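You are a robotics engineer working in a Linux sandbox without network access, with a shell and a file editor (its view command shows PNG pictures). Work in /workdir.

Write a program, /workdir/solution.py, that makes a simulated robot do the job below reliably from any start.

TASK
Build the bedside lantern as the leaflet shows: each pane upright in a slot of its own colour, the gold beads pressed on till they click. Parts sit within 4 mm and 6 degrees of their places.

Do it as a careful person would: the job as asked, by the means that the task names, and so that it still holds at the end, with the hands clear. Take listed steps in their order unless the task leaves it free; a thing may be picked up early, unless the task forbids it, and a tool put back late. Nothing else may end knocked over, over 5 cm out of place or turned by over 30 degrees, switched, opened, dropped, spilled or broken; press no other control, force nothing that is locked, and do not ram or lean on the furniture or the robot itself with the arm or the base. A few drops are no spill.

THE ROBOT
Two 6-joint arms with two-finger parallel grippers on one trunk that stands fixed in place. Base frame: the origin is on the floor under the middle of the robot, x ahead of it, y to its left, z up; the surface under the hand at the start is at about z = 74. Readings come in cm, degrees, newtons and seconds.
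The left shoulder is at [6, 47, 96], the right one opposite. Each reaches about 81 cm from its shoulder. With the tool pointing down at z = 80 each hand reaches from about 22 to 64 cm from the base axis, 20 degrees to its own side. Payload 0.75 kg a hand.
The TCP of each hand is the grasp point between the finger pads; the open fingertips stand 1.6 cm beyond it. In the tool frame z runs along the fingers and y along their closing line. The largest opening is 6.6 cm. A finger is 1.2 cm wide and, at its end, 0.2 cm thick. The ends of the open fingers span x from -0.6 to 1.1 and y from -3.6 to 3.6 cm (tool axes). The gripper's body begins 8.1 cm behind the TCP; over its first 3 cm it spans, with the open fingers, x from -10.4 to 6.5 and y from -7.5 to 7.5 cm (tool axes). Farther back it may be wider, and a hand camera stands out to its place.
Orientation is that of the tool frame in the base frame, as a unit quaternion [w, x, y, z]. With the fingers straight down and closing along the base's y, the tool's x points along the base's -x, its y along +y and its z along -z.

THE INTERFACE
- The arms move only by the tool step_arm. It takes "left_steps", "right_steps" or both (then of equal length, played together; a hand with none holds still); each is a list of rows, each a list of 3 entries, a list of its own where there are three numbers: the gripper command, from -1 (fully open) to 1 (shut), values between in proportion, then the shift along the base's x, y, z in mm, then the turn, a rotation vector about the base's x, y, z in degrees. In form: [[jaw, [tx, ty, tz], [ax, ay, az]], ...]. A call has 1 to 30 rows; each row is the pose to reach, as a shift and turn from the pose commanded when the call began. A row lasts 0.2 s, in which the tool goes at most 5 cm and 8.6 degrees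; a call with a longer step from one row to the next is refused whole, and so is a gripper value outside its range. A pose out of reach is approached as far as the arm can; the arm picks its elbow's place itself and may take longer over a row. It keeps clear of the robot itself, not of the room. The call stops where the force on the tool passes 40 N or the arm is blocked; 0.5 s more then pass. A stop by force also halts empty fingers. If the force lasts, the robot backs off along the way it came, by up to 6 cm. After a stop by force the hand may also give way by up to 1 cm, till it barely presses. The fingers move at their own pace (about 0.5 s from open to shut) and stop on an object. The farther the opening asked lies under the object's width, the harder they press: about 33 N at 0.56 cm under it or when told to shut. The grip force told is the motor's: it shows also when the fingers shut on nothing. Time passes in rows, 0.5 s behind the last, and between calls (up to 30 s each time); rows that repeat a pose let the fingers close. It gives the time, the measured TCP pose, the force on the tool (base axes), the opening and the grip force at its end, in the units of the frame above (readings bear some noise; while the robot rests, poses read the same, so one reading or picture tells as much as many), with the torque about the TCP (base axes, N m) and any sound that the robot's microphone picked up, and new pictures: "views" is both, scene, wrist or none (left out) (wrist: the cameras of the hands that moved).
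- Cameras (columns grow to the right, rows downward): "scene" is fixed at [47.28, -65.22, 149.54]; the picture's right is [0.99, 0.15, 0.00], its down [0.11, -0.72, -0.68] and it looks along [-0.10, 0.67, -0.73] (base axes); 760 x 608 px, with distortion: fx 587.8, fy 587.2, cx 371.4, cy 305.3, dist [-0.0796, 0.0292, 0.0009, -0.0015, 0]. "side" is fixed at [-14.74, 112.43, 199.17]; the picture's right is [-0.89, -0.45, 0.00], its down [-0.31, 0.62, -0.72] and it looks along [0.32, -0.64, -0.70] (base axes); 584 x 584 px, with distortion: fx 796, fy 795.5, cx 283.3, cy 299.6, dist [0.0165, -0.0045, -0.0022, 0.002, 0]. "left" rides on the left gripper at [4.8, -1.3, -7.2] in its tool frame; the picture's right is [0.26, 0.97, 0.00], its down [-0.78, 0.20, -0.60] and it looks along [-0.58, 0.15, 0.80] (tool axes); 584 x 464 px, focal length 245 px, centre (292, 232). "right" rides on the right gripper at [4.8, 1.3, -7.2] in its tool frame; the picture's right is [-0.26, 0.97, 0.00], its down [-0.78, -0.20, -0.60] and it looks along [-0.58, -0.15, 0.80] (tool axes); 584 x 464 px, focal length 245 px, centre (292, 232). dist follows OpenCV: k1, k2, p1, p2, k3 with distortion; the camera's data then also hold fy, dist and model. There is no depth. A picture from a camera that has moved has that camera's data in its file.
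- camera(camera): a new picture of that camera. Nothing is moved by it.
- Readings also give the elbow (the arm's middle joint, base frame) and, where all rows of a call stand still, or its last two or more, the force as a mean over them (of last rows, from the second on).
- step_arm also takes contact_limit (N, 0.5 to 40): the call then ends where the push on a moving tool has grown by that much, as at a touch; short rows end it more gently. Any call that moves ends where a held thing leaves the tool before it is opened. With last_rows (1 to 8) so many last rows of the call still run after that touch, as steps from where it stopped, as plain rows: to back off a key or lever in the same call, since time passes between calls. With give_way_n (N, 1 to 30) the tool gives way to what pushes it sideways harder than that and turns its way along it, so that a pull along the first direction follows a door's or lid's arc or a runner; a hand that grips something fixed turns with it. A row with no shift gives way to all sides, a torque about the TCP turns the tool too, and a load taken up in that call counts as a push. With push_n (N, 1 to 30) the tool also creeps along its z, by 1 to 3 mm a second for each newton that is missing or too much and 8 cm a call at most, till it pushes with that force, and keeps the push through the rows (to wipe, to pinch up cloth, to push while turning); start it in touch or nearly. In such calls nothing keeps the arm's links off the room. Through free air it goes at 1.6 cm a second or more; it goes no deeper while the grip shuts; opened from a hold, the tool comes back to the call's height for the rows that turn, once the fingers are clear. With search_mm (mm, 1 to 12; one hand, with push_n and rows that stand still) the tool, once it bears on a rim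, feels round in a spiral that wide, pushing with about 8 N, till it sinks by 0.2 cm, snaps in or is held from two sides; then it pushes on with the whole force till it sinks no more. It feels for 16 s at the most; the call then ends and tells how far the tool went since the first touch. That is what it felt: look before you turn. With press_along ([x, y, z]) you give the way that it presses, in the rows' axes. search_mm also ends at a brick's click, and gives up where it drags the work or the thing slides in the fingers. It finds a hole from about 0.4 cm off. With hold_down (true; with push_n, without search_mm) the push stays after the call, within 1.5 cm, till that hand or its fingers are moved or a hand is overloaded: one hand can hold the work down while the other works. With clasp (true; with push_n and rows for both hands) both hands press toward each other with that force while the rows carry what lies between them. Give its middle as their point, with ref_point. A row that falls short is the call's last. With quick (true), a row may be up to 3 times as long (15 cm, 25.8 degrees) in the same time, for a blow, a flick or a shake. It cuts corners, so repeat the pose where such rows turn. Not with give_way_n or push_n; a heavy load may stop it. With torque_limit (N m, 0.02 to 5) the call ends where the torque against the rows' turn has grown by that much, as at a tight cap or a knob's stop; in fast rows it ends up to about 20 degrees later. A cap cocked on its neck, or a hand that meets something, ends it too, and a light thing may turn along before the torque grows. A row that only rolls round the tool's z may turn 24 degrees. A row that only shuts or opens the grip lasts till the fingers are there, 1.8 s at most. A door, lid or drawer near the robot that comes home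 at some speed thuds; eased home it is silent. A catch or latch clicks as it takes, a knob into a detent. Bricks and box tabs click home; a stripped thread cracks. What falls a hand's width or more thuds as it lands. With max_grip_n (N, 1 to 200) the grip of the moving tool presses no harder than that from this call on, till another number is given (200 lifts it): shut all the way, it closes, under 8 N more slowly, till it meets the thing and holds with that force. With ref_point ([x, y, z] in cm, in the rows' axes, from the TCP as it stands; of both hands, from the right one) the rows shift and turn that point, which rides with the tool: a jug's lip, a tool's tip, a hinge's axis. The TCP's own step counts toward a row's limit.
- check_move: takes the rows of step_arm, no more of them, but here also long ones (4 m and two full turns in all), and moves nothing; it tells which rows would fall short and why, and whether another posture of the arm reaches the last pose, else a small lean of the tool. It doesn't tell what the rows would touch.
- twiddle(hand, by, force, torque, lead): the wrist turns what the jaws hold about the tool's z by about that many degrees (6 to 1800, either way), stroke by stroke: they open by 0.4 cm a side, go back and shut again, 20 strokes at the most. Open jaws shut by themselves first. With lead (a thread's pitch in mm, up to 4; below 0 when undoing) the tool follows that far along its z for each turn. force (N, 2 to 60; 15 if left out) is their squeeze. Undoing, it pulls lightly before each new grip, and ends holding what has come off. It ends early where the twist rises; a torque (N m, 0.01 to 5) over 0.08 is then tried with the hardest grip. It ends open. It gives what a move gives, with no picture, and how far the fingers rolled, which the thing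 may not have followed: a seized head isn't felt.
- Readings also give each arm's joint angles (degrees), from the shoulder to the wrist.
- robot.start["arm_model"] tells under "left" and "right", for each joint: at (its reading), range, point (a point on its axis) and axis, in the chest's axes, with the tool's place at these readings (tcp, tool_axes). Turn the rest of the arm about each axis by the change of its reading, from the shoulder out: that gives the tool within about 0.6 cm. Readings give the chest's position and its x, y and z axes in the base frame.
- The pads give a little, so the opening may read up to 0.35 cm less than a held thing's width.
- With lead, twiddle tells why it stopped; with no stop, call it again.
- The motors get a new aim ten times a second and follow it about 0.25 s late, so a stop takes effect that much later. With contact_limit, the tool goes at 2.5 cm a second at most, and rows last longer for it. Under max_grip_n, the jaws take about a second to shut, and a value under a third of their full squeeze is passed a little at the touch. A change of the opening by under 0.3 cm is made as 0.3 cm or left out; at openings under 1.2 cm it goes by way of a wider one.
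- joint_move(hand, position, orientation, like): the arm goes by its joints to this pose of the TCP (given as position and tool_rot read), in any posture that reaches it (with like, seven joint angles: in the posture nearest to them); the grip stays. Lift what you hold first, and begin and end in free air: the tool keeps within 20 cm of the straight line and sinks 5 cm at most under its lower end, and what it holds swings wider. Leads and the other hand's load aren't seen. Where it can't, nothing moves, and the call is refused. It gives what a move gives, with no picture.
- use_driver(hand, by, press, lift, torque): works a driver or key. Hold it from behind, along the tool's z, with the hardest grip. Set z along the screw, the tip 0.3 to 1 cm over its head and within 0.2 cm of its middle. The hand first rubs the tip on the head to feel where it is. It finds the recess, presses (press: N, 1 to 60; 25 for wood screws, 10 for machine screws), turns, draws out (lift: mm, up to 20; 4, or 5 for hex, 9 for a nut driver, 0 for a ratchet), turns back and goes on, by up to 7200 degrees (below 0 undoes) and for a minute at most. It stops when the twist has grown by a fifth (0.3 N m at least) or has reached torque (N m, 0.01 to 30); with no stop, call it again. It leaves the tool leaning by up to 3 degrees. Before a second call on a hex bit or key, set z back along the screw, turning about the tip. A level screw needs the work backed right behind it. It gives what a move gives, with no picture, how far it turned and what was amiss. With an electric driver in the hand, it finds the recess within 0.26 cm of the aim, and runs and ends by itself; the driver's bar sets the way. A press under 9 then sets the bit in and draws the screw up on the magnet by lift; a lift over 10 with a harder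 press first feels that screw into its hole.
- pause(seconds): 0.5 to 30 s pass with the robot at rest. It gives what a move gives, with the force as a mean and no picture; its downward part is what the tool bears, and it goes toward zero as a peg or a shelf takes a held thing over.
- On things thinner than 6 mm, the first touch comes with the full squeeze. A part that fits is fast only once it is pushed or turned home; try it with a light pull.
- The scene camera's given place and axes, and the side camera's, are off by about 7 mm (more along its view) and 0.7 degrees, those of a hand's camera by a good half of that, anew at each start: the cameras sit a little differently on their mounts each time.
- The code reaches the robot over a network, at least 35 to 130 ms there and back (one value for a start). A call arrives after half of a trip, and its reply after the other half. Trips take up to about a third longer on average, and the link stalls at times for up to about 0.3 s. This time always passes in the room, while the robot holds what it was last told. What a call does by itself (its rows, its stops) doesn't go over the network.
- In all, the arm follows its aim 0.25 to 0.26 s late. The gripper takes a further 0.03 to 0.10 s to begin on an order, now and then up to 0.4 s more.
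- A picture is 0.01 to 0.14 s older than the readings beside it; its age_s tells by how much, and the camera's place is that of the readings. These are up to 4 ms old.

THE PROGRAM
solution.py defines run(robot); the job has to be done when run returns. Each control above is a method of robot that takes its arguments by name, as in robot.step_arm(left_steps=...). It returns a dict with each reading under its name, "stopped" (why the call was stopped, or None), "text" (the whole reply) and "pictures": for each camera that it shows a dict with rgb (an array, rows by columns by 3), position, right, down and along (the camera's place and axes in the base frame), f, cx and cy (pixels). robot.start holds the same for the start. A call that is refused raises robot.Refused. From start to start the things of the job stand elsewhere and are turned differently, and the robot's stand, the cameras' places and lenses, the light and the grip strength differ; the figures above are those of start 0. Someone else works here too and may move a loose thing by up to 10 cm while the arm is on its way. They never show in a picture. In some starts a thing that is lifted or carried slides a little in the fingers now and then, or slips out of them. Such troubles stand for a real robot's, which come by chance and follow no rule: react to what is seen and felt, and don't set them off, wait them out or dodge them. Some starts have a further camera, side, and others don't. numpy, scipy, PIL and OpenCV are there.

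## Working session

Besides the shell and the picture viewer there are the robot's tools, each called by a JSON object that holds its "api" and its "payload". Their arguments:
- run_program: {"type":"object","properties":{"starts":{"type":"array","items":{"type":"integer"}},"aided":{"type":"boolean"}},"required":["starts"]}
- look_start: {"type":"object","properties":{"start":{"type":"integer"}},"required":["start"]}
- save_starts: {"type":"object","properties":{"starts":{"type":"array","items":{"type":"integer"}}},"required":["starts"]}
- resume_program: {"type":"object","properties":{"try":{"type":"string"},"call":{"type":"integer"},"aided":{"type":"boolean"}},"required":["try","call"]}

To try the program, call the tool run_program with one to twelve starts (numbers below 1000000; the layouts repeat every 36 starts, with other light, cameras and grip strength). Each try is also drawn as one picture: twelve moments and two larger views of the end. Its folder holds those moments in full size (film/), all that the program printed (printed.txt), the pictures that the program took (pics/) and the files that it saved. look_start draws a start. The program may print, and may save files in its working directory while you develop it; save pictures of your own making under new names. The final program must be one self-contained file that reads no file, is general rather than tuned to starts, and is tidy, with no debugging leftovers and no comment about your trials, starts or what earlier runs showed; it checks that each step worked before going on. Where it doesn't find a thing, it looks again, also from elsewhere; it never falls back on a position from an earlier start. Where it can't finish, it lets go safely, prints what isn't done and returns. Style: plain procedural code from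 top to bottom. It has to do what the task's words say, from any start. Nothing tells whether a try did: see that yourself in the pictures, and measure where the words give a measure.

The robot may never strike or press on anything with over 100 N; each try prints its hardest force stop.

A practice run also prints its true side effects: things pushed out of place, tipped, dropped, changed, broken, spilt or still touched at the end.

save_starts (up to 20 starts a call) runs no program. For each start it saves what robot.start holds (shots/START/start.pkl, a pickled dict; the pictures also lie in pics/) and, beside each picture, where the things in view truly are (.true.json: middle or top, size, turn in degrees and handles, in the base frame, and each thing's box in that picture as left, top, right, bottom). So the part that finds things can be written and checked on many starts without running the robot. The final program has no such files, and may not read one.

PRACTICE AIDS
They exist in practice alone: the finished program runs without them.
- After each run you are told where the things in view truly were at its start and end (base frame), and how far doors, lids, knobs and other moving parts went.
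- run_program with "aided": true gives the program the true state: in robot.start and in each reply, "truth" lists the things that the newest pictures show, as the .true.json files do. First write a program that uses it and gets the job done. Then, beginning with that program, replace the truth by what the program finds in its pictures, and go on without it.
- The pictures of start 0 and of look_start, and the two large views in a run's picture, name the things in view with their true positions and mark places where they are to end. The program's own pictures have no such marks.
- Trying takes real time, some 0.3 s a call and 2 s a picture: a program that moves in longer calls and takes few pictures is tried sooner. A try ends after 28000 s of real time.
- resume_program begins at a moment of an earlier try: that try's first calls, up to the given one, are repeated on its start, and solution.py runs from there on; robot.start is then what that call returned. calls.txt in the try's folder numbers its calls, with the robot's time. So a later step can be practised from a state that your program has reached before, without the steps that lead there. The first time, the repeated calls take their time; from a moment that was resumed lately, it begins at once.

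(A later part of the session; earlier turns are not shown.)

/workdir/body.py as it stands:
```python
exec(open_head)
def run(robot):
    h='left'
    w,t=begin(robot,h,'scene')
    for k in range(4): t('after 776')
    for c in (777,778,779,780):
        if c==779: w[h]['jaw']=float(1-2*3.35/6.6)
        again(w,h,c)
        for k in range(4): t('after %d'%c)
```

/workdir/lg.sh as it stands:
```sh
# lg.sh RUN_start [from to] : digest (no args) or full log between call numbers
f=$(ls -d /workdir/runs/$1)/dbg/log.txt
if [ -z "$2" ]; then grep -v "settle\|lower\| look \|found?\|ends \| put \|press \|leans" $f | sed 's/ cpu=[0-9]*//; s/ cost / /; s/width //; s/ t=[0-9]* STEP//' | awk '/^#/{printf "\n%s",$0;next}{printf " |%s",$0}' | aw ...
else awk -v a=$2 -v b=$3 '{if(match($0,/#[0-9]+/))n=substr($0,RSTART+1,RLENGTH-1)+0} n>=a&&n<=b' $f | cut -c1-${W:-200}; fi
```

```bash
cd /workdir && export OMP_NUM_THREADS=1 OPENBLAS_NUM_THREADS=1 && W=170 sh lg.sh 051_start67 470 491 | grep -v " lean" | head -40; python3 vl.py 051_start67 492n 493n 493 504n -s 1.2 | cut -c1-100
```

```text
  #472 look right n4 mean 0.65 post 4 0.52/164 d[ 0.12 -0.1  -0.05] sd 0.08
  #478 look right n15 mean 0.59 post 4 0.45/143 d[-0.04 -0.04 -0.05] sd 0.07
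  #479 look left  n16 mean 0.63 post 4 0.78/102 d[-0.02 -0.02  0.08] sd 0.04
    settle [0.06 0.1  0.05]
  #482 look right n14 mean 0.58 post 4 0.49/162 d[ 0.   -0.01  0.01] sd 0.04 LOW pane 2 0.35/21
  #483 look left  n16 mean 0.63 post 4 0.70/102 d[ 0.    0.   -0.01] sd 0.03
    settle [0.05 0.1  0.06]
   #484 lower 1.88 stalls 0 F [1.2 1.2 2. ]
   #485 lower 1.48 stalls 0 F [-3.7 -3.   0.7]
   #486 lower 1.09 stalls 0 F [-0.2  0.5  2.2]
   #487 lower 0.63 stalls 0 F [0.3 0.2 2.8]
   #488 lower 0.25 stalls 0 F [-0.7 -0.2  1.3]
   #489 lower -0.01 stalls 0 F [0.6 1.7 4.5]
   #491 step_arm: heard: thud, thud
492 right camera bead5:0.66/24 board:0.53/212 candle:0.78/104 pane0:0.56/133 pane1:0.65/123 pane2:0.
493 left camera bead3:0.67/32 bead4:0.58/37 board:0.59/239 pane1:0.76/202 pane2:0.42/41 pane3:0.59/3
493 left camera bead3:0.67/32 bead4:0.58/37 board:0.59/239 pane1:0.76/202 pane2:0.42/41 pane3:0.59/3
504 left camera bead0:0.67/53 bead2:0.75/27 bead3:0.75/25 bead4:0.70/29 bead5:0.56/25 board:0.58/221
```

View /workdir/v/a.png

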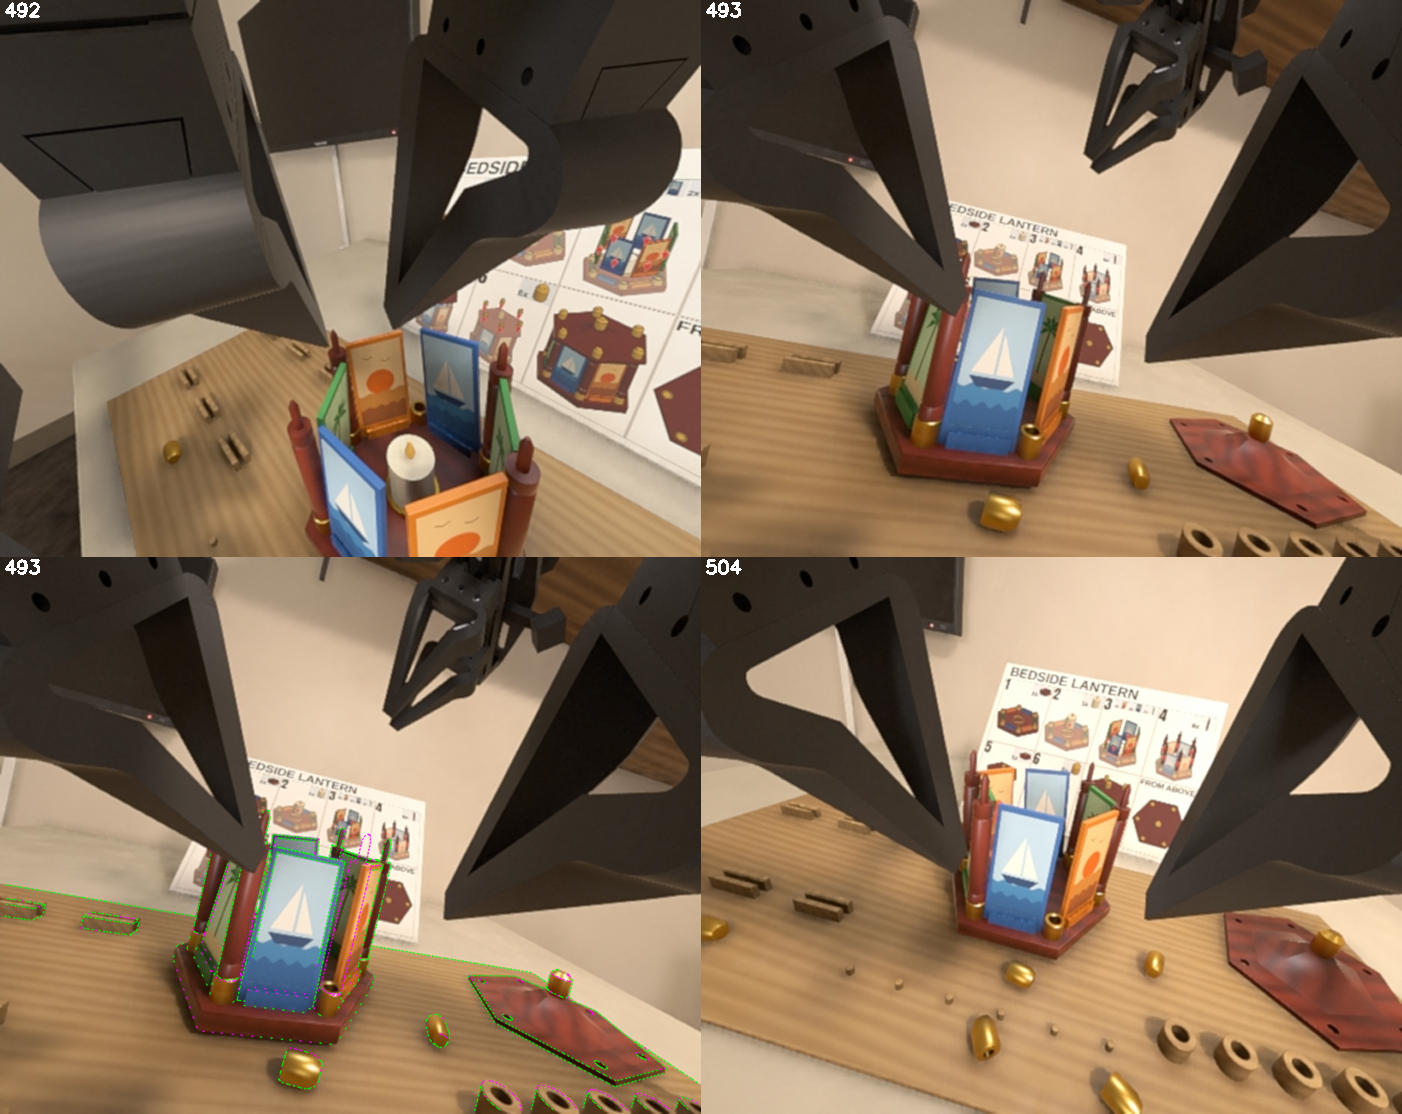

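```bash
cd /workdir && export OMP_NUM_THREADS=1 OPENBLAS_NUM_THREADS=1 && ls runs/051_start67 runs/051_start67/film | head -40; cat mv.py | head -30; python3 vl.py 051_start67 483n 482n 499n 500n -s 1.0 | cut -c1-100; grep -n "post 4" runs/051_start67/dbg/log.txt | grep -v "found?\|look" | head
```

```text
runs/051_start67:
calls.txt
dbg
film
film.png
pics
printed.txt
solution.py

runs/051_start67/film:
00_0s.png
01_212s.png
02_890s.png
03_1515s.png
04_1883s.png
05_2970s.png
06_3305s.png
07_3689s.png
08_4159s.png
09_4665s.png
10_5384s.png
11_5437s.png
from lib import *
m=pickle.load(open(glob.glob(f'runs/{sys.argv[1]}/dbg/moves.pkl')[0],'rb'))
for x in m:
    if int(sys.argv[2])<=x[0]<=int(sys.argv[3]): print(x[0],x[1][0],len(x[2]),'q',x[3].round(0),'lead',(x[2][-1]-x[3]).round(1),'tcp',(chain(x[3])[6][:3,3]+SHOULDER[x[1]]),'F',x[4].round(0),x[5])
483 left camera bead3:0.67/32 bead4:0.62/37 board:0.58/240 pane0:0.53/9 pane1:0.74/207 pane2:0.38/43
482 right camera bead5:0.65/25 board:0.53/174 candle:0.70/25 pane0:0.47/26 pane1:0.59/133 pane2:0.35
499 scene camera bead0:0.70/22 bead1:0.01/31 bead2:0.66/30 bead4:0.62/31 bead5:0.65/38 board:0.54/26
500 side camera bead0:0.65/17 bead1:0.03/16 bead2:0.60/16 bead3:0.71/15 bead4:0.73/16 bead5:0.52/16 
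416: plan post 4 cost 0.14 right width 0.67 tilt 30 -> socket3
444: put post 4 [0. 0. 0. 0. 0. 0.] plinth [-0.02 -0.04  0.01 -0.07 -0.05 -0.18]
```

View /workdir/v/a.png

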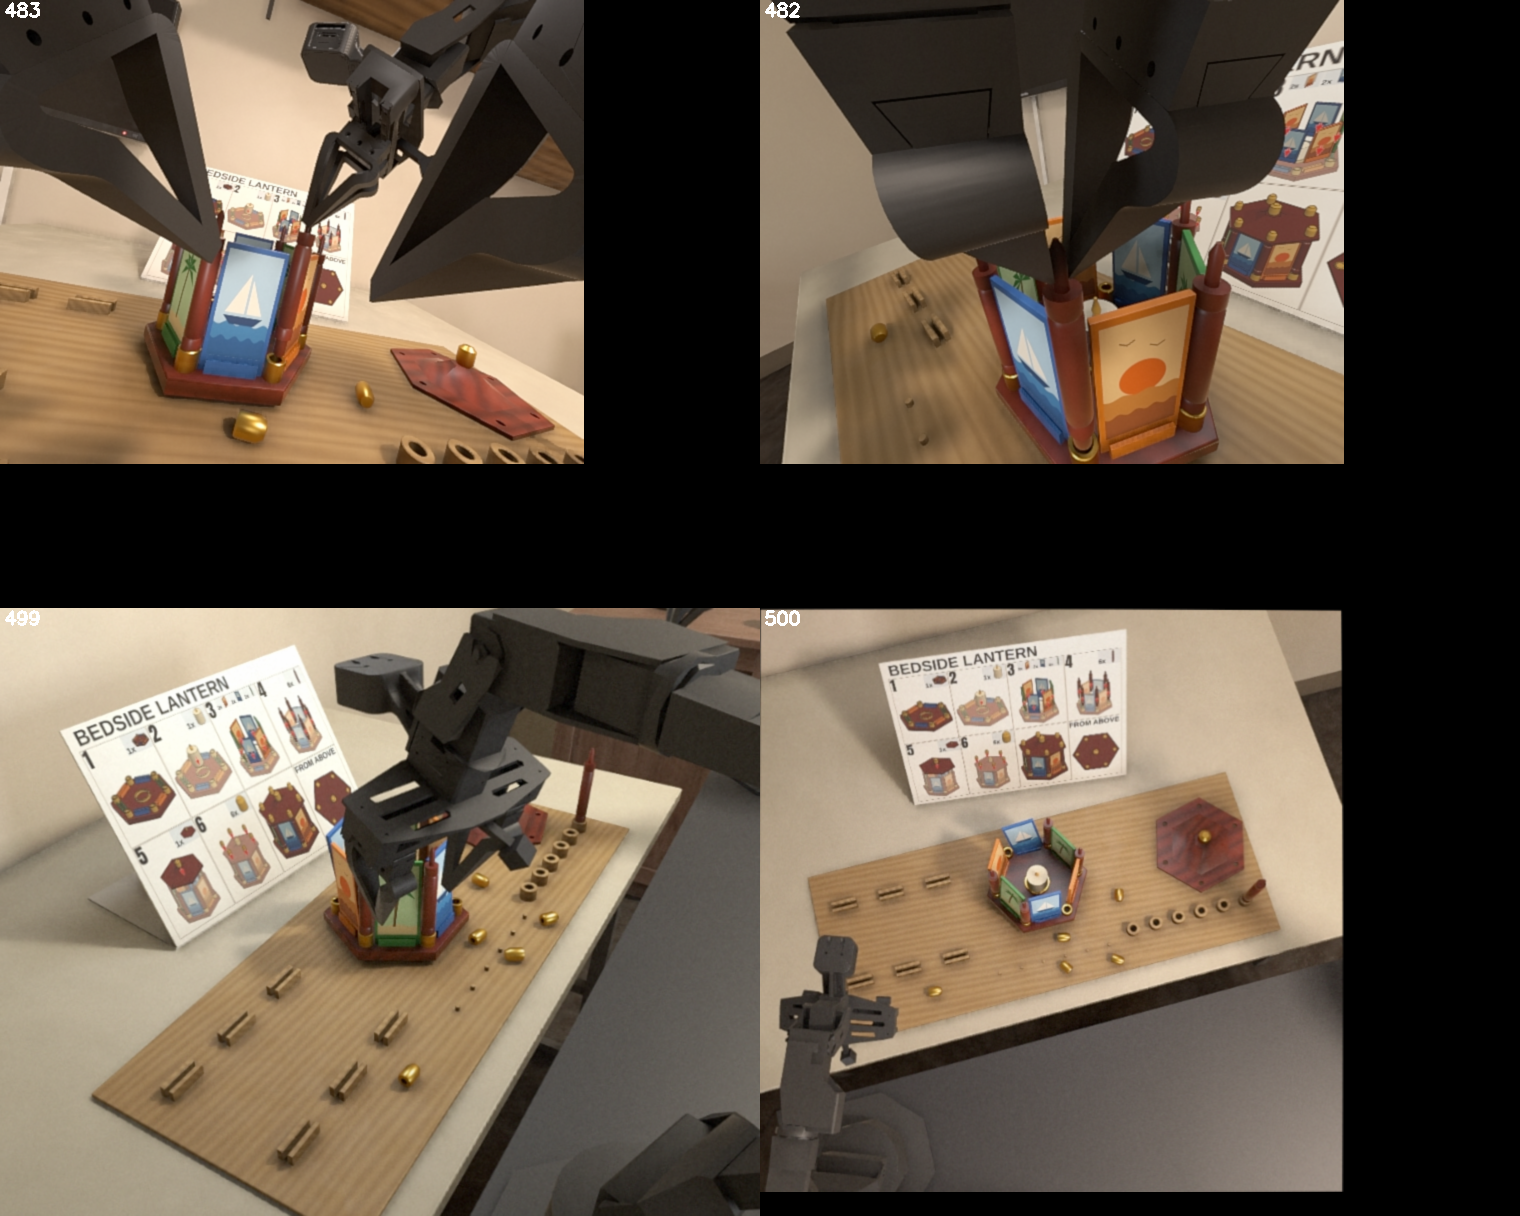

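```bash
cd /workdir && export OMP_NUM_THREADS=1 OPENBLAS_NUM_THREADS=1 && python3 mv.py 051_start67 483 492; cat src/h_plan.py | sed -n 1,175p
```

```text
484 r 4 q [55. 35. 69.  6. 47. -5.] lead [ 0.2 -0.1 -0.5 -0.1  0.1  0.3] tcp [39.94  3.66 92.85] F [1. 1. 2.] 0.58
485 r 4 q [55. 35. 69.  6. 47. -5.] lead [ 0.2 -0.4 -0.5  0.2 -0.3  0.2] tcp [39.83  3.71 92.46] F [-4. -3.  1.] 0.58
486 r 4 q [55. 35. 70.  5. 46. -5.] lead [ 0.1 -0.4 -0.1  0.4 -0.2 -0.2] tcp [39.83  3.76 92.06] F [-0.  0.  2.] 0.58
487 r 4 q [55. 35. 70.  6. 45. -5.] lead [-0.  -0.4 -0.2  0.2 -0.1  0. ] tcp [39.82  3.78 91.61] F [0. 0. 3.] 0.58
488 r 4 q [55. 36. 70.  6. 45. -5.] lead [-0.1 -0.5  0.1  0.1 -0.5  0.1] tcp [39.79  3.8  91.23] F [-1. -0.  1.] 0.58
489 r 4 q [55. 36. 71.  6. 44. -5.] lead [-0.1 -0.4 -0.   0.  -0.2  0. ] tcp [39.84  3.83 90.97] F [1. 2. 4.] 0.58
490 r 2 q [55. 36. 71.  6. 44. -5.] lead [-0.1 -0.6 -0.   0.1 -0.1  0.1] tcp [39.85  3.81 90.72] F [-2. -2.  1.] 2.27
491 r 10 q [55. 33. 56.  5. 62. -4.] lead [-0.1 -1.5 -1.7 -0.3  0.8  0.2] tcp [ 39.79   3.75 101.49] F [ 0. -0. -3.] 2.27


# ---------------------------------------------------------------- keeping clear of things

CELL, MAP_CORNER, MAP_CELLS = 0.25, np.array([0.0, -75.0]), (400, 600)
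BARE, FINGERTIP, FINGER_BACK, BODY, TRAVEL = range(5)
MARGINS = ((0, 0), (0.25, 0.1), (0.5, 0.4), (1.25, 1.0), (2.0, 1.5))  # sideways and upward, for each of the above


def skin(points, spacing):
    """Points spread over the hull of the given ones."""
    n = int(2 * np.ptp(points, axis=0).max() / spacing) + 2
    shares = np.array([(i, j, n - i - j) for i in range(n + 1) for j in range(n + 1 - i)]) / n
    dense = np.vstack([points, *(shares @ points[ConvexHull(points).simplices])])
    return dense[np.unique(np.round(dense / spacing), axis=0, return_index=True)[1]]


FINGER_SKIN = np.vstack([box((-0.17, 0.33, 0.83), (-0.45, 0, 0.13), (1.65,)), skin(FINGER, 0.9)])  # with the tip's way as it shuts
GRIPPER_SKIN = np.vstack([skin(box(*b), 1.6) for b in GRIPPER_BOXES])
LINK_SKIN = skin(LINK_SHAPE["points"], 3.5)
SKIN_MARGINS = np.r_[np.tile(np.where(FINGER_SKIN[:, 2] > -1.2, FINGERTIP, FINGER_BACK), 2),
                     np.full(len(GRIPPER_SKIN), BODY), np.full(2 * len(LINK_SKIN), TRAVEL)]
PART_SKINS = {kind: skin(KINDS[kind]["shape"]["points"], 1.2) for kind in KINDS if kind != "board"}


def height_maps(world, without=(), extra=()):
    """The height of the top of whatever stands on the table, once for each margin; the plinth is never left out."""
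    bodies = [(kind_of(world, name)["shape"], placed(world, name)) for name in things(world)
              if (name == "plinth" or name not in without) and world["frames"][name]["parent"] not in HANDS]
    tops = np.full(MAP_CELLS, TABLE_HEIGHT - 2)
    for body, T in [*bodies, *extra, (ROBOT_DECK, np.eye(4))]:
        for piece in body["solids"]:
            points, planes = apply(T, piece["points"]), piece["planes"] @ inverse(T)
            corners = (points[:, :2] - MAP_CORNER) / CELL
            low, high = (np.clip(bound, 0, MAP_CELLS).astype(int) for bound in (corners.min(0), corners.max(0) + 2))
            inside = np.zeros(np.maximum(high - low, 1), np.uint8)
            cv2.fillConvexPoly(inside, cv2.convexHull((16 * (corners - low)[:, ::-1]).astype(np.int32)), 1, shift=4)
            cells, planes = np.argwhere(inside[:high[0] - low[0], :high[1] - low[1]]) + low, planes[planes[:, 2] > 0.5]
            heights = -((cells * CELL + MAP_CORNER) @ planes[:, :2].T + planes[:, 3]) / planes[:, 2]
            tops[tuple(cells.T)] = np.maximum(tops[tuple(cells.T)], heights.min(1, initial=points[:, 2].max()))
    brushes = [cv2.getStructuringElement(cv2.MORPH_ELLIPSE, (2 * round(aside / CELL) + 1,) * 2) for aside, _ in MARGINS]
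    return np.array([cv2.dilate(tops.astype(np.float32), brush) + above for brush, (_, above) in zip(brushes, MARGINS)])


def intrusion(maps, margins, points):
    """How far each point would have to rise to keep its margin."""
    cells = np.clip(np.round((points[..., :2] - MAP_CORNER) / CELL).astype(int), 0, np.array(MAP_CELLS) - 1)
    return maps[margins, cells[..., 0], cells[..., 1]] - points[..., 2]


def arm_points(world, hand, joints, gap):
    """Points on the fingers, the gripper and the links, in the order of SKIN_MARGINS."""
    frames = arm_frames(world, hand, joints)
    half = np.asarray(gap) / 2
    return np.concatenate([apply(frames[6] @ shift(0, half), FINGER_SKIN),
                           apply(frames[6] @ shift(0, -half), FINGER_SKIN * (1, -1, 1)), apply(frames[6], GRIPPER_SKIN),
                           apply(frames[1], LINK_SKIN), apply(frames[2], LINK_SKIN)], axis=-2)


def loaded_points(world, hand, joints, gap=None):
    """Points on the arm and on what it holds."""
    points, name = arm_points(world, hand, joints, gap or world[hand]["gap"]), world[hand]["holds"]
    if name is None:
        return points
    held = arm_frames(world, hand, joints)[6] @ relative(world, name, hand)
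    return np.concatenate([points, apply(held, PART_SKINS[world["frames"][name]["kind"]])], axis=-2)


def clearance(points, others):
    """For each set of points, how near it comes to the other points, up to 5."""
    return np.minimum(cKDTree(others.reshape(-1, 3)).query(points, distance_upper_bound=5)[0].min(-1), 5)


def strain(joints):
    """A cost for postures in which the arm is stretched or its wrist is straight or twisted far."""
    waist, shoulder, elbow, roll, wrist, spin = np.moveaxis(joints, -1, 0)
    excess = [(54 - elbow) / 16, (30 - wrist) / 15, (wrist - 100) / 20, np.abs(roll) / 110, (np.abs(spin) - 110) / 50]
    return np.sum(np.maximum(excess, 0) ** 2, axis=0)


# ---------------------------------------------------------------- ways to grip a part, and where they are possible

def grip_set(period, height, width, azimuths, tilts, reach=1.0, cost=0.0):
    """Tool poses in a part's frame; each grip lists the poses that the part's symmetry makes alike.

    A tilt is the angle of the fingers to the part's axis; reach says how near to their tips they hold it.
    """
    return [{"tools": shift(0, 0, height) @ turn("z", azimuth + np.arange(0, 360, period)) @ turn("y", -tilt)
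             @ FINGERS_DOWN @ shift(-0.3, 0, -reach), "width": width, "point": np.array([0, 0, height]),
             "opening": min(width + 1.6, WIDEST), "cost": cost + (0.25 if tilt < 0 else 0) + ((abs(tilt) - 35) / 60) ** 2}
            for azimuth in azimuths for tilt in tilts]


TILTS = (-60, -45, -30, -15, 0, 15, 30, 45, 52, 60, 68)
STEEP = (-120, -90, -75, 75, 90, 105, 120, 135)
END_TO_END = {"tools": turn("z", np.arange(0, 360, 15)) @ shift(0, 0, BEAD_LENGTH / 2) @ turn("x", 90) @ shift(-0.3, 0, -1.25),
              "width": BEAD_LENGTH, "point": np.array([0, 0, BEAD_LENGTH / 2]), "opening": BEAD_LENGTH + 1.6, "cost": 0.3}
PANE_GRIPS = grip_set(180, 10.3, 0.52, [90], TILTS) + grip_set(180, 10.6, 5.63, [0], TILTS, cost=0.3)
for tilt, reach in ((60, 1.82), (75, 1.67), (90, 1.54), (105, 1.67)):  # by the very tips, as for a pane that lies flat
    PANE_GRIPS += grip_set(180, 10.0, 5.63, [0], [tilt], reach, cost=2.0)
GRIPS = {
    "candle": grip_set(15, 3.8, 3.79, [0], TILTS + STEEP),
    "plinth": [{**grip, "tools": corner @ grip["tools"], "point": apply(corner, grip["point"])}
               for corner in CORNERS for grip in grip_set(15, 3.2, 1.87, [0], (0, 15, 30, 45))],
    "post": grip_set(15, 12.95, 0.67, [0], TILTS + STEEP),
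    "roof": grip_set(60, 4.4, 2.17, [0, 15, 30, 45], TILTS[1:]),
    "bead": grip_set(15, 1.2, 1.75, [0], TILTS + STEEP, reach=1.25) + [END_TO_END, {**END_TO_END, "tools": END_TO_END["tools"] @ shift(0.6, 0) @ turn("z", 180)}],
    **{colour + " pane": PANE_GRIPS for colour in FRAME}}


def touch_set(azimuths, tilts, offsets):
    """Tool poses in an upright pane's frame in which the shut fingertips rest on its top, and their costs: the flatter
    they lie and the more squarely across it, the less they slip off."""
    azimuth, tilt, offset = np.reshape(np.meshgrid(azimuths, tilts, offsets), (3, -1))
    tools = shift(0, offset, PANE_HEIGHT) @ turn("z", azimuth) @ turn("y", -tilt) @ FINGERS_DOWN @ shift(-TIP)
    return tools, ((tilt - 60) / 20) ** 2 + 2 * np.sin(np.radians(azimuth)) ** 2 + 0.2 * offset ** 2


TOUCHES = touch_set(np.arange(0, 360, 7.5), (30, 45, 50, 55, 60, 65), np.linspace(-2.1, 2.1, 7))


def stances(world, maps, hand, kind, T, tools, opening, entry=(0, 0, 0)):
    """Rates tool poses (given in the frame T of a part at rest) that are reached and left straight from above.

    Returns their costs (infinite where impossible) and how far the hand must rise from each to travel with the part.
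    """
    cost, rise = np.full(len(tools), np.inf), np.zeros(len(tools))
    joints = joints_for(world, hand, T @ tools)
    k = np.flatnonzero(within_limits(joints))
    points = arm_points(world, hand, joints[k], np.broadcast_to(opening, len(tools))[k])
    free = intrusion(maps, np.maximum(SKIN_MARGINS - 2, BARE), points).max(-1) < 0
    k, points = k[free], points[free]
    crowded = 8 * np.mean(intrusion(maps, np.minimum(SKIN_MARGINS + 1, TRAVEL), points) > 0, axis=-1)
    for margins, toll in ((SKIN_MARGINS, 1.5), (np.maximum(SKIN_MARGINS - 1, FINGERTIP), 15)):
        crowded += toll * (intrusion(maps, margins, points).max(-1) > 0)
    load = intrusion(maps, TRAVEL, apply(T, PART_SKINS[kind]) + entry).max()
    rise[k] = np.maximum(intrusion(maps, TRAVEL, points + entry).max(-1), max(load, 3.5)) + 0.5
    above = joints_for(world, hand, shift(entry + rise[k, None] * UP) @ T @ tools[k])
    smooth = within_limits(above) & (np.abs(above - joints[k]).max(-1) < 60)
    slanted = ((T @ tools[k])[:, 2, 1] / 0.3) ** 2
    cost[k] = np.where(smooth, strain(joints[k]) + 0.3 * strain(above) + crowded + slanted, np.inf)
    return cost, rise


def grip_costs(world, maps, kind, T, entry=(0, 0, 0)):
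    """For each hand and each grip of a kind of part, the cost of the best stance when the part has this pose."""
    grips = GRIPS[kind]
    tools = np.concatenate([grip["tools"] for grip in grips])
    openings = np.repeat([grip["opening"] for grip in grips], len(grips[0]["tools"]))
    costs = np.array([stances(world, maps, hand, kind, T, tools, openings, entry)[0] for hand in HANDS])
    return costs.reshape(2, len(grips), -1).min(2) + [grip["cost"] / 2 for grip in grips]


# ---------------------------------------------------------------- seats: the places where parts are put

def seat(parent, T, depth=0.0, slack=0.3, entry=(0, 0, 0), toll=3.0):
    """depth: how far a part goes in; slack: how well to aim; entry: the side to come from; toll: the cost of a stay."""
    return {"parent": parent, "pose": T, "depth": depth, "slack": slack, "entry": np.array(entry, float), "toll": toll}


RING = seat("plinth", shift(0, 0, DECK), RING_RIM - DECK, 0.1)
SLOTS = [seat("plinth", T @ shift(0, 0, DECK), SOCKET_RIM - DECK, 0.1) for T in SIDES]
SOCKETS = [seat("plinth", T @ shift(0, 0, DECK), SOCKET_RIM - DECK, 0.12, 1.2 * T[:3, 0]) for T in CORNERS]
TOP = seat("plinth", shift(0, 0, DECK + SHOULDER_HEIGHT), POST_HEIGHT - SHOULDER_HEIGHT, 0.13)
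PINS = [seat("plinth", TOP["pose"] @ T @ shift(0, 0, EAVES), TOP["depth"] - EAVES, 0.12) for T in CORNERS]
STANDS = {"post": [seat("board", T, 1.68, 0.12) for T in POST_STANDS],
          "pane": [seat("board", T, 1.2, 0.1) for T in PANE_STANDS]}
LANTERN = shape([solid(lathe([(9.75, 0), (9.75, DECK + POST_HEIGHT + 1)], 6), RED)])


def seat_entry(world, place):
    return placed(world, place["parent"])[:3, :3] @ place["entry"]


def seat_costs(world, maps, kind, place):
```

```bash
cd /workdir; cat exp.py; cat head.py; cat head2.py; cat hooks.py | head -60
```

```text
# python3 exp.py RUN STEPCALL CALL body.py : solution.py that restores the model of a look/step pickle and runs body's run(robot)
import sys,base64,zlib,os,pickle,glob
run,pk,call,body=sys.argv[1:5]
o=pickle.load(open(f'runs/{run}/dbg/{pk}.pkl','rb')); o=o[0] if isinstance(o,tuple) else o
m=[x for x in pickle.load(open(f'runs/{run}/dbg/moves.pkl','rb'))]
o['moves']=[x for x in m if int(call)-3<=x[0]<=int(call)+12]
for h in('left','right'):
    l=[x for x in m if x[0]<=int(call) and x[1]==h]; o[h]['last']=l[-1][2][-1]
b=base64.b64encode(zlib.compress(pickle.dumps(o))).decode()
open('x.py','w').write(f'''
import base64,zlib
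def load(robot):
    w=_unsnap(_pk.loads(zlib.decompress(base64.b64decode("{b}"))),robot); DEBUG("world",w); _D['calls']={call}
    return w
def tell(w,cam,names,tag=''):
    o=w['robot'].camera(camera=cam)
    _bi.print(tag,' '.join('%s %s t%s'%(t['name'].replace('lantern ','').replace('electric ',''),t['centre'],t.get('tilt')) for t in o['truth'] if any(n in t['name'] for n in names) and t['centre'][2]!=80.4))
'''+open(body).read())
os.system('./build.sh x.py')
def begin(robot,h,cam):
    w=load(robot); take_readings(w,robot.start); w[h]['command']=chain(w[h]['last'])[6]; w[h]['jaw']=1.0
    def t(tag=''):
        o=w['robot'].camera(camera=cam)
        _bi.print(tag,' '.join('%s%s'%(x['name'][0],x.get('tilt')) for x in sorted(o['truth'],key=lambda x:x['centre']) if 'pane' in x['name'] and x['centre'][2]!=80.4),[x['centre'] for x in o['truth'] if 'plinth' in x['name']], w[h]['force'], w[h]['gap'], (w[h]['read'][:3,3]+SHOULDER[h]))
    return w,t
def again(w,h,c): play(w,h,list([x for x in w['moves'] if x[0]==c][0][2]))
def state(w,cam):
    fits=look(w,cam); tr=_D['truth']; c=placed(w,'plinth')[:3,3]
    near=lambda n:sorted([x for x in tr if n in x['name'] and np.linalg.norm((x['centre']-c)[:2])<10],key=lambda x:(heading(x['centre']-c)+15)%360)
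    return {n:{int((heading(x['centre']-c)+15)%360//30)*(n in('post','pane')):x for x in near(n)} for n in('post','pane','candle','plinth')}
def kick(a,b,skip):
    key=[k for k in a['plinth'][0] if 'turn' in k or 'yaw' in k][0]
    y=[abs(wrap(a[n][k][key]-b[n][k][key])) for n in('post','candle') for k in a[n] if k in b[n] and (n,k)!=('post',skip)]
    t=sum(abs(a['pane'][k]['tilt']-b['pane'][k]['tilt'])>2 for k in a['pane'] if k in b['pane'])
    return '%d/%d'%(sum(y),t)
def hold(w,h,rows,**k):
    r=w['robot'].step_arm(**{h+'_steps':[[j,[0,0,0],[0,0,0]] for j in rows]},**k); take_readings(w,r); w[h]['jaw']=rows[-1]
def cycles(robot,h,k0,styles,n):
    cam=OTHER[h]
    w,t=begin(robot,h,cam); name=w[h]['holds']; place=w[h]['place']=SOCKETS[k0]; grip=w[h]['grip']
    rel=relative(w,h,name); rng=np.random.default_rng(0); tn=w[h]['turn']
    at=lambda z,r=(0,0):shift(r[0],r[1],z)@seat_pose(w,place)@tn@rel
    skip=int((heading(seat_pose(w,place)[:3,3]-placed(w,'plinth')[:3,3])+15)%360//30)
    a=state(w,cam); res={}
    for k in range(n):
        style=styles[k%len(styles)]
        z=float(style.split(':')[1])
        glide(w,h,at(max(z,.4)),.4); glide(w,h,at(z,rng.normal(size=2)*.05),.4)
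        if 'soft' in style: hold(w,h,[1.]*4,max_grip_n=3)
        T0=w[h]['read'].copy(); g=''
        if 'step' in style:
            set_fingers(w,h,1.25); g=' g%.1f'%w[h]['gap']
        set_fingers(w,h,6.6 if 'full' in style else 2.47); w[h]['holds']=None
        if 'soft' in style: hold(w,h,[w[h]['jaw']],max_grip_n=200)
        set_frame(w,name,'plinth',place['pose']@tn,spread(.03,.3)); allow_slip(w,'plinth',.1)
        b=state(w,cam); res.setdefault(style,[]).append(kick(a,b,skip)+('(%.2f)'%(inverse(T0)@w[h]['read'])[1,3]).replace('0.','.')); a=b
        glide(w,h,at(0),.4); settle(w,h,at(0),np.array([.3,0,1.]),.1); set_fingers(w,h,0)
        if not .3<w[h]['gap']<.9: _bi.print('gap',w[h]['gap']); break
        set_frame(w,name,h,inverse(rel),spread(.1,1.)); w[h]['holds']=name
    for s in res: _bi.print(s,*[x[3:] if x.startswith('0/0') else x for x in res[s]])
def cycles2(robot,h,k0,release,n,force=None,seed=0):
    cam=OTHER[h]
    w,t=begin(robot,h,cam); name=w[h]['holds']; place=w[h]['place']=SOCKETS[k0]
    rel=relative(w,h,name); rng=np.random.default_rng(seed); tn=w[h]['turn']
    at=lambda z,r=(0,0):shift(r[0],r[1],z)@seat_pose(w,place)@tn@rel
    skip=int((heading(seat_pose(w,place)[:3,3]-placed(w,'plinth')[:3,3])+15)%360//30)
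    a=state(w,cam); res=[]; bad=0
    if force: hold(w,h,[1.]*4,max_grip_n=force)
    for k in range(n):
        glide(w,h,at(1.0,rng.normal(size=2)*.05),.4); release(w,h,at,rng)
        T0=w[h]['read'].copy(); g=w[h]['gap']; set_fingers(w,h,2.47); w[h]['holds']=None
        set_frame(w,name,'plinth',place['pose']@tn,spread(.03,.3)); allow_slip(w,'plinth',.05)
        b=state(w,cam); x=kick(a,b,skip); out=len(a['pane'])-len(b['pane']); spin=abs(wrap(a['post'][skip]['yaw']-b['post'][skip]['yaw'])) if skip in b['post'] and skip in a['post'] else -1
        res.append('%d'%spin+('' if x in('0/0','1/0') and not out else '[%s/%d]'%(x,out))); bad+=res[-1][-1]==']'; a=b
        if bad>3: break
        glide(w,h,at(0),.4); settle(w,h,at(0),np.array([.3,0,1.]),.1); set_fingers(w,h,0)
        if force: hold(w,h,[1.]*3)
        if not .3<w[h]['gap']<.9: _bi.print('gap',w[h]['gap']); break
        set_frame(w,name,h,inverse(rel),spread(.1,1.)); w[h]['holds']=name
    _bi.print(len(res),'gap',g,':',*res)
def begin2(robot):
    w=load(robot); take_readings(w,robot.start); _D['limit']=9000
    return w
def true_lean(w,name,cam):
    o=w['robot'].camera(camera=cam); S=seat_pose(w,w['frames'][name]['seat']); c0=apply(S,(0,0,5.8))
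    t=[t for t in o['truth'] if 'pane' in t['name'] and np.linalg.norm(c0-t['centre'])<2.5]
    p=[t for t in _D['seen'] if 'plinth' in t['name']][0]
    if not t: return None,o
    r=(np.array(t[0]['centre'])-p['centre'])@S[:3,0]-6.75
    return int(t[0]['tilt']*(np.sign(r) if t[0]['tilt']>1 else 1)),o
def measure(w,name,h):
    t,o=true_lean(w,name,h); v=prepare(o['pictures'][h]); v['camera']=h+' camera'
    set_frame(w,name,'plinth',w['frames'][name]['seat']['pose']@turn('y',t if t and abs(t)>1 else 0),spread(.05,(.3,1.5,1.)))
    absorb(w,v,[n for n in things(w) if 'pane' not in n]); absorb(w,v,[name])
    R=inverse(seat_pose(w,w['frames'][name]['seat']))@placed(w,name)
    return t,np.degrees(apply(R,(0,0,11.5))[0]/11.5)
def stance_for(w,name,mask=None):
    frame, maps, (tools, wide, narrow) = w["frames"][name], height_maps(w, [name]), STRADDLES
    rated = np.array([[stances(w, maps, hand, frame["kind"], seat_pose(w, frame["seat"]), tools, gaps) for gaps in (wide, narrow)] for hand in HANDS])
    costs = rated[:, :, 0].mean(1) + 0.4 * narrow + (0 if mask is None else np.where(mask(tools),0,np.inf))
    arm, k = np.unravel_index(costs.argmin(), costs.shape); h=HANDS[arm]; rise=max(rated[arm, :, 1, k].max(), 5.0)
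    _bi.print('stance',name,h,costs.min().round(1),tools[k,:3,1],tools[k,:3,2],wide[k].round(2),narrow[k].round(2))
    tool=lambda z,x=0: seat_pose(w, frame["seat"]) @ shift(x, 0, z) @ tools[k]
    clear_the_line(w, h, tool(np.linspace(0, rise, 4))); set_fingers(w,h,wide[k]); travel(w,h,joints_for(w,h,tool(rise)))
    for z in(3.,0.): glide(w,h,tool(z)); look(w,h)
    return h,tool,wide[k],narrow[k],rise
def rows(w,h,gaps,**k):
    J=[float(1-2*g/6.6) for g in gaps]
    r=w['robot'].step_arm(**{h+'_steps':[[j,[0,0,0],[0,0,0]] for j in J]},**k); take_readings(w,r); w[h]['jaw']=J[-1]
def f1(m): return '%s/%.1f'%m
def top_stance(w,name,mask=None):
    frame, maps = w["frames"][name], height_maps(w, [name]); tools,c0=TOUCHES
    rated = np.array([[stances(w, maps, hand, frame["kind"], seat_pose(w, frame["seat"]), shift(x,0,0)@tools, 0.) for x in (-.9,.9)] for hand in HANDS])
    costs = rated[:, :, 0].mean(1) + c0
    arm, k = np.unravel_index(costs.argmin(), costs.shape); h=HANDS[arm]; rise=max(rated[arm, :, 1, k].max(), 5.0)
    _bi.print('stance',name,h,costs.min().round(1),tools[k,:3,2])
    tool=lambda z,x=0: seat_pose(w, frame["seat"]) @ shift(x, 0, z) @ tools[k]
    clear_the_line(w, h, tool(np.linspace(0, rise, 4))); set_fingers(w,h,0); travel(w,h,joints_for(w,h,tool(rise)))
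    for z in(3.,1.): glide(w,h,tool(z)); look(w,h)
    return h,tool,rise
def sag(w,h,force):
    slopes = motion(w, h)[:, w["frames"][h + " joints"]["slot"]]
    lever = np.degrees(slopes[2] + np.radians(np.cross(slopes[3:].T, apply(placed(w, h), TIP))[:, 2]))
    return -force*lever/STIFFNESS
def drag(w,h,T,force,pace=.2):
    start = placed(w, h); way = untwist(inverse(start) @ T); count=int(np.linalg.norm(way[:3])/pace)+2
    steps = joints_for(w, h, start @ twist(np.arange(0, count + 1)[:, None] / count * way))
    d=steps[-1]-steps[0]; lead=lead_for(steps[0],np.clip(d/.1,-1,1))+sag(w,h,force)
    play(w,h,list(steps+lead)+[steps[-1]+lead])
def at(w,h,name,tool): return ((apply(placed(w,h),TIP)-apply(tool(0),TIP))@seat_pose(w,w['frames'][name]['seat'])[:3,:3])[[0,2]].round(2)


# ---- development hooks (never in the final file)
import pickle as _pk, time as _tm, os as _os
_D = {'w': None, 'log': [], 'n': 0, 'calls': 0, 't0': _tm.process_time(), 'time': 0, 'truth': None}
np.set_printoptions(linewidth=250, suppress=True, precision=2)
import builtins as _bi
def print(*a):
    if _D.get('dry'): return _bi.print(*a)
    _os.makedirs('dbg', exist_ok=True)
    with open('dbg/log.txt', 'a') as f: _bi.print(*a, file=f)
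    if str(a[0]).startswith(('Not done', 'The lantern', 'END')): _bi.print(*a)
_ALL = [RING] + SLOTS + SOCKETS + [TOP] + PINS + STANDS['post'] + STANDS['pane']
def _pname(p):
    for k, q in enumerate(_ALL):
        if q is p: return (['ring'] + ['slot%d' % i for i in range(6)] + ['socket%d' % i for i in range(6)] + ['top'] + ['pin%d' % i for i in range(6)] + ['stand%d' % (i % 6) for i in range(12)])[k]
    return None if p is None else 'spare%s' % p['pose'][:3, 3].round(0)
def _snap(w):
    fr = {k: dict(f, seat=next((i for i, q in enumerate(_ALL) if q is f.get('seat')), f.get('seat'))) for k, f in w['frames'].items()}
    return {**{k: v for k, v in w.items() if k not in ('robot', 'frames')}, 'frames': fr, 'order': []}
def _unsnap(s, robot=None):
    for f in s['frames'].values():
        for k, v in dict(fast=True, seat=None, sightings=0, misses=0, evidence=0, inspections=0, mendings=0, clicked=False, shunned=0, tipped=0, checked=False).items(): f.setdefault(k, v)
        if isinstance(f.get('seat'), int): f['seat'] = _ALL[f['seat']]
    s['robot'] = robot; s['order'] = []; s.setdefault('judged', np.zeros(3)); s.setdefault('begun', False)
    for h in HANDS:
        s[h].setdefault('clicked', False)
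        if 'goal' in s[h]: s[h]['goal'] = (next((q for q in _ALL if q['parent'] == s[h]['goal'][0]['parent'] and np.allclose(q['pose'], s[h]['goal'][0]['pose'])), s[h]['goal'][0]), s[h]['goal'][1])
    return s
class _Stop(Exception): pass
if 'run' in globals():
    _run = run
    def run(robot):
        try: _run(robot)
        except _Stop: print('END by dev stop')
class _Spy:
    def __init__(s, r): s.r = r; s.start = r.start; s.Refused = r.Refused
    def __getattr__(s, k):
        def f(**a):
            if _D['calls'] > _D.get('limit', 2500): _pk.dump(_D['log'], open('dbg/moves.pkl', 'wb')); raise _Stop()
            _D['calls'] += 1; o = getattr(s.r, k)(**a); _D['time'] = o.get('time_s', _D['time'])
            if o.get('truth'): _D['truth'] = o['truth']; _D['seen'] = o['truth'] + [t for t in _D.get('seen', []) if all(np.linalg.norm(np.subtract(t['centre'], u['centre'])) > 1.5 for u in o['truth'])]
            if k == 'camera': _D['pic'] = {x: y for x, y in o['pictures'][a['camera']].items() if x != 'rgb'}
            extra = [l for l in o['text'].split('\n') if l and not l.startswith(('left', 'right', 'chest', 'time_s')) and 'stops so far' not in l] if k != 'camera' else []
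            if extra: print('   #%d %s: %s' % (_D['calls'], k, ' | '.join(extra)[:400]))
            return o
        return f
def DEBUG(tag, *a):
    w = _D['w']; c = '#%d' % _D['calls']
    if tag == '': pass
    elif tag == 'world':
        _D['w'] = a[0]; a[0]['robot'] = _Spy(a[0]['robot']); _os.makedirs('dbg', exist_ok=True)
    elif tag == 'play':
        _D['log'].append((_D['calls'], a[0], np.array(a[1]), w[a[0]]['joints'].copy(), w[a[0]]['force'], w[a[0]]['gap'], _D.get('ctx')))
    elif tag == 'look':
        if not _D.get('dry'): _pk.dump((_snap(w), _D['pic'], a[0]['camera'], list(a[1])), open('dbg/look%04d.pkl' % _D['calls'], 'wb'))
        _D['before'] = {k: placed(w, k) for k in things(w)}; _D['cam'] = placed(w, a[0]['camera'])
    elif tag == 'looked':
        f = a[1]; held = [w[h]['holds'] for h in HANDS if w[h]['holds']]; o = ''
        for k in held:
```

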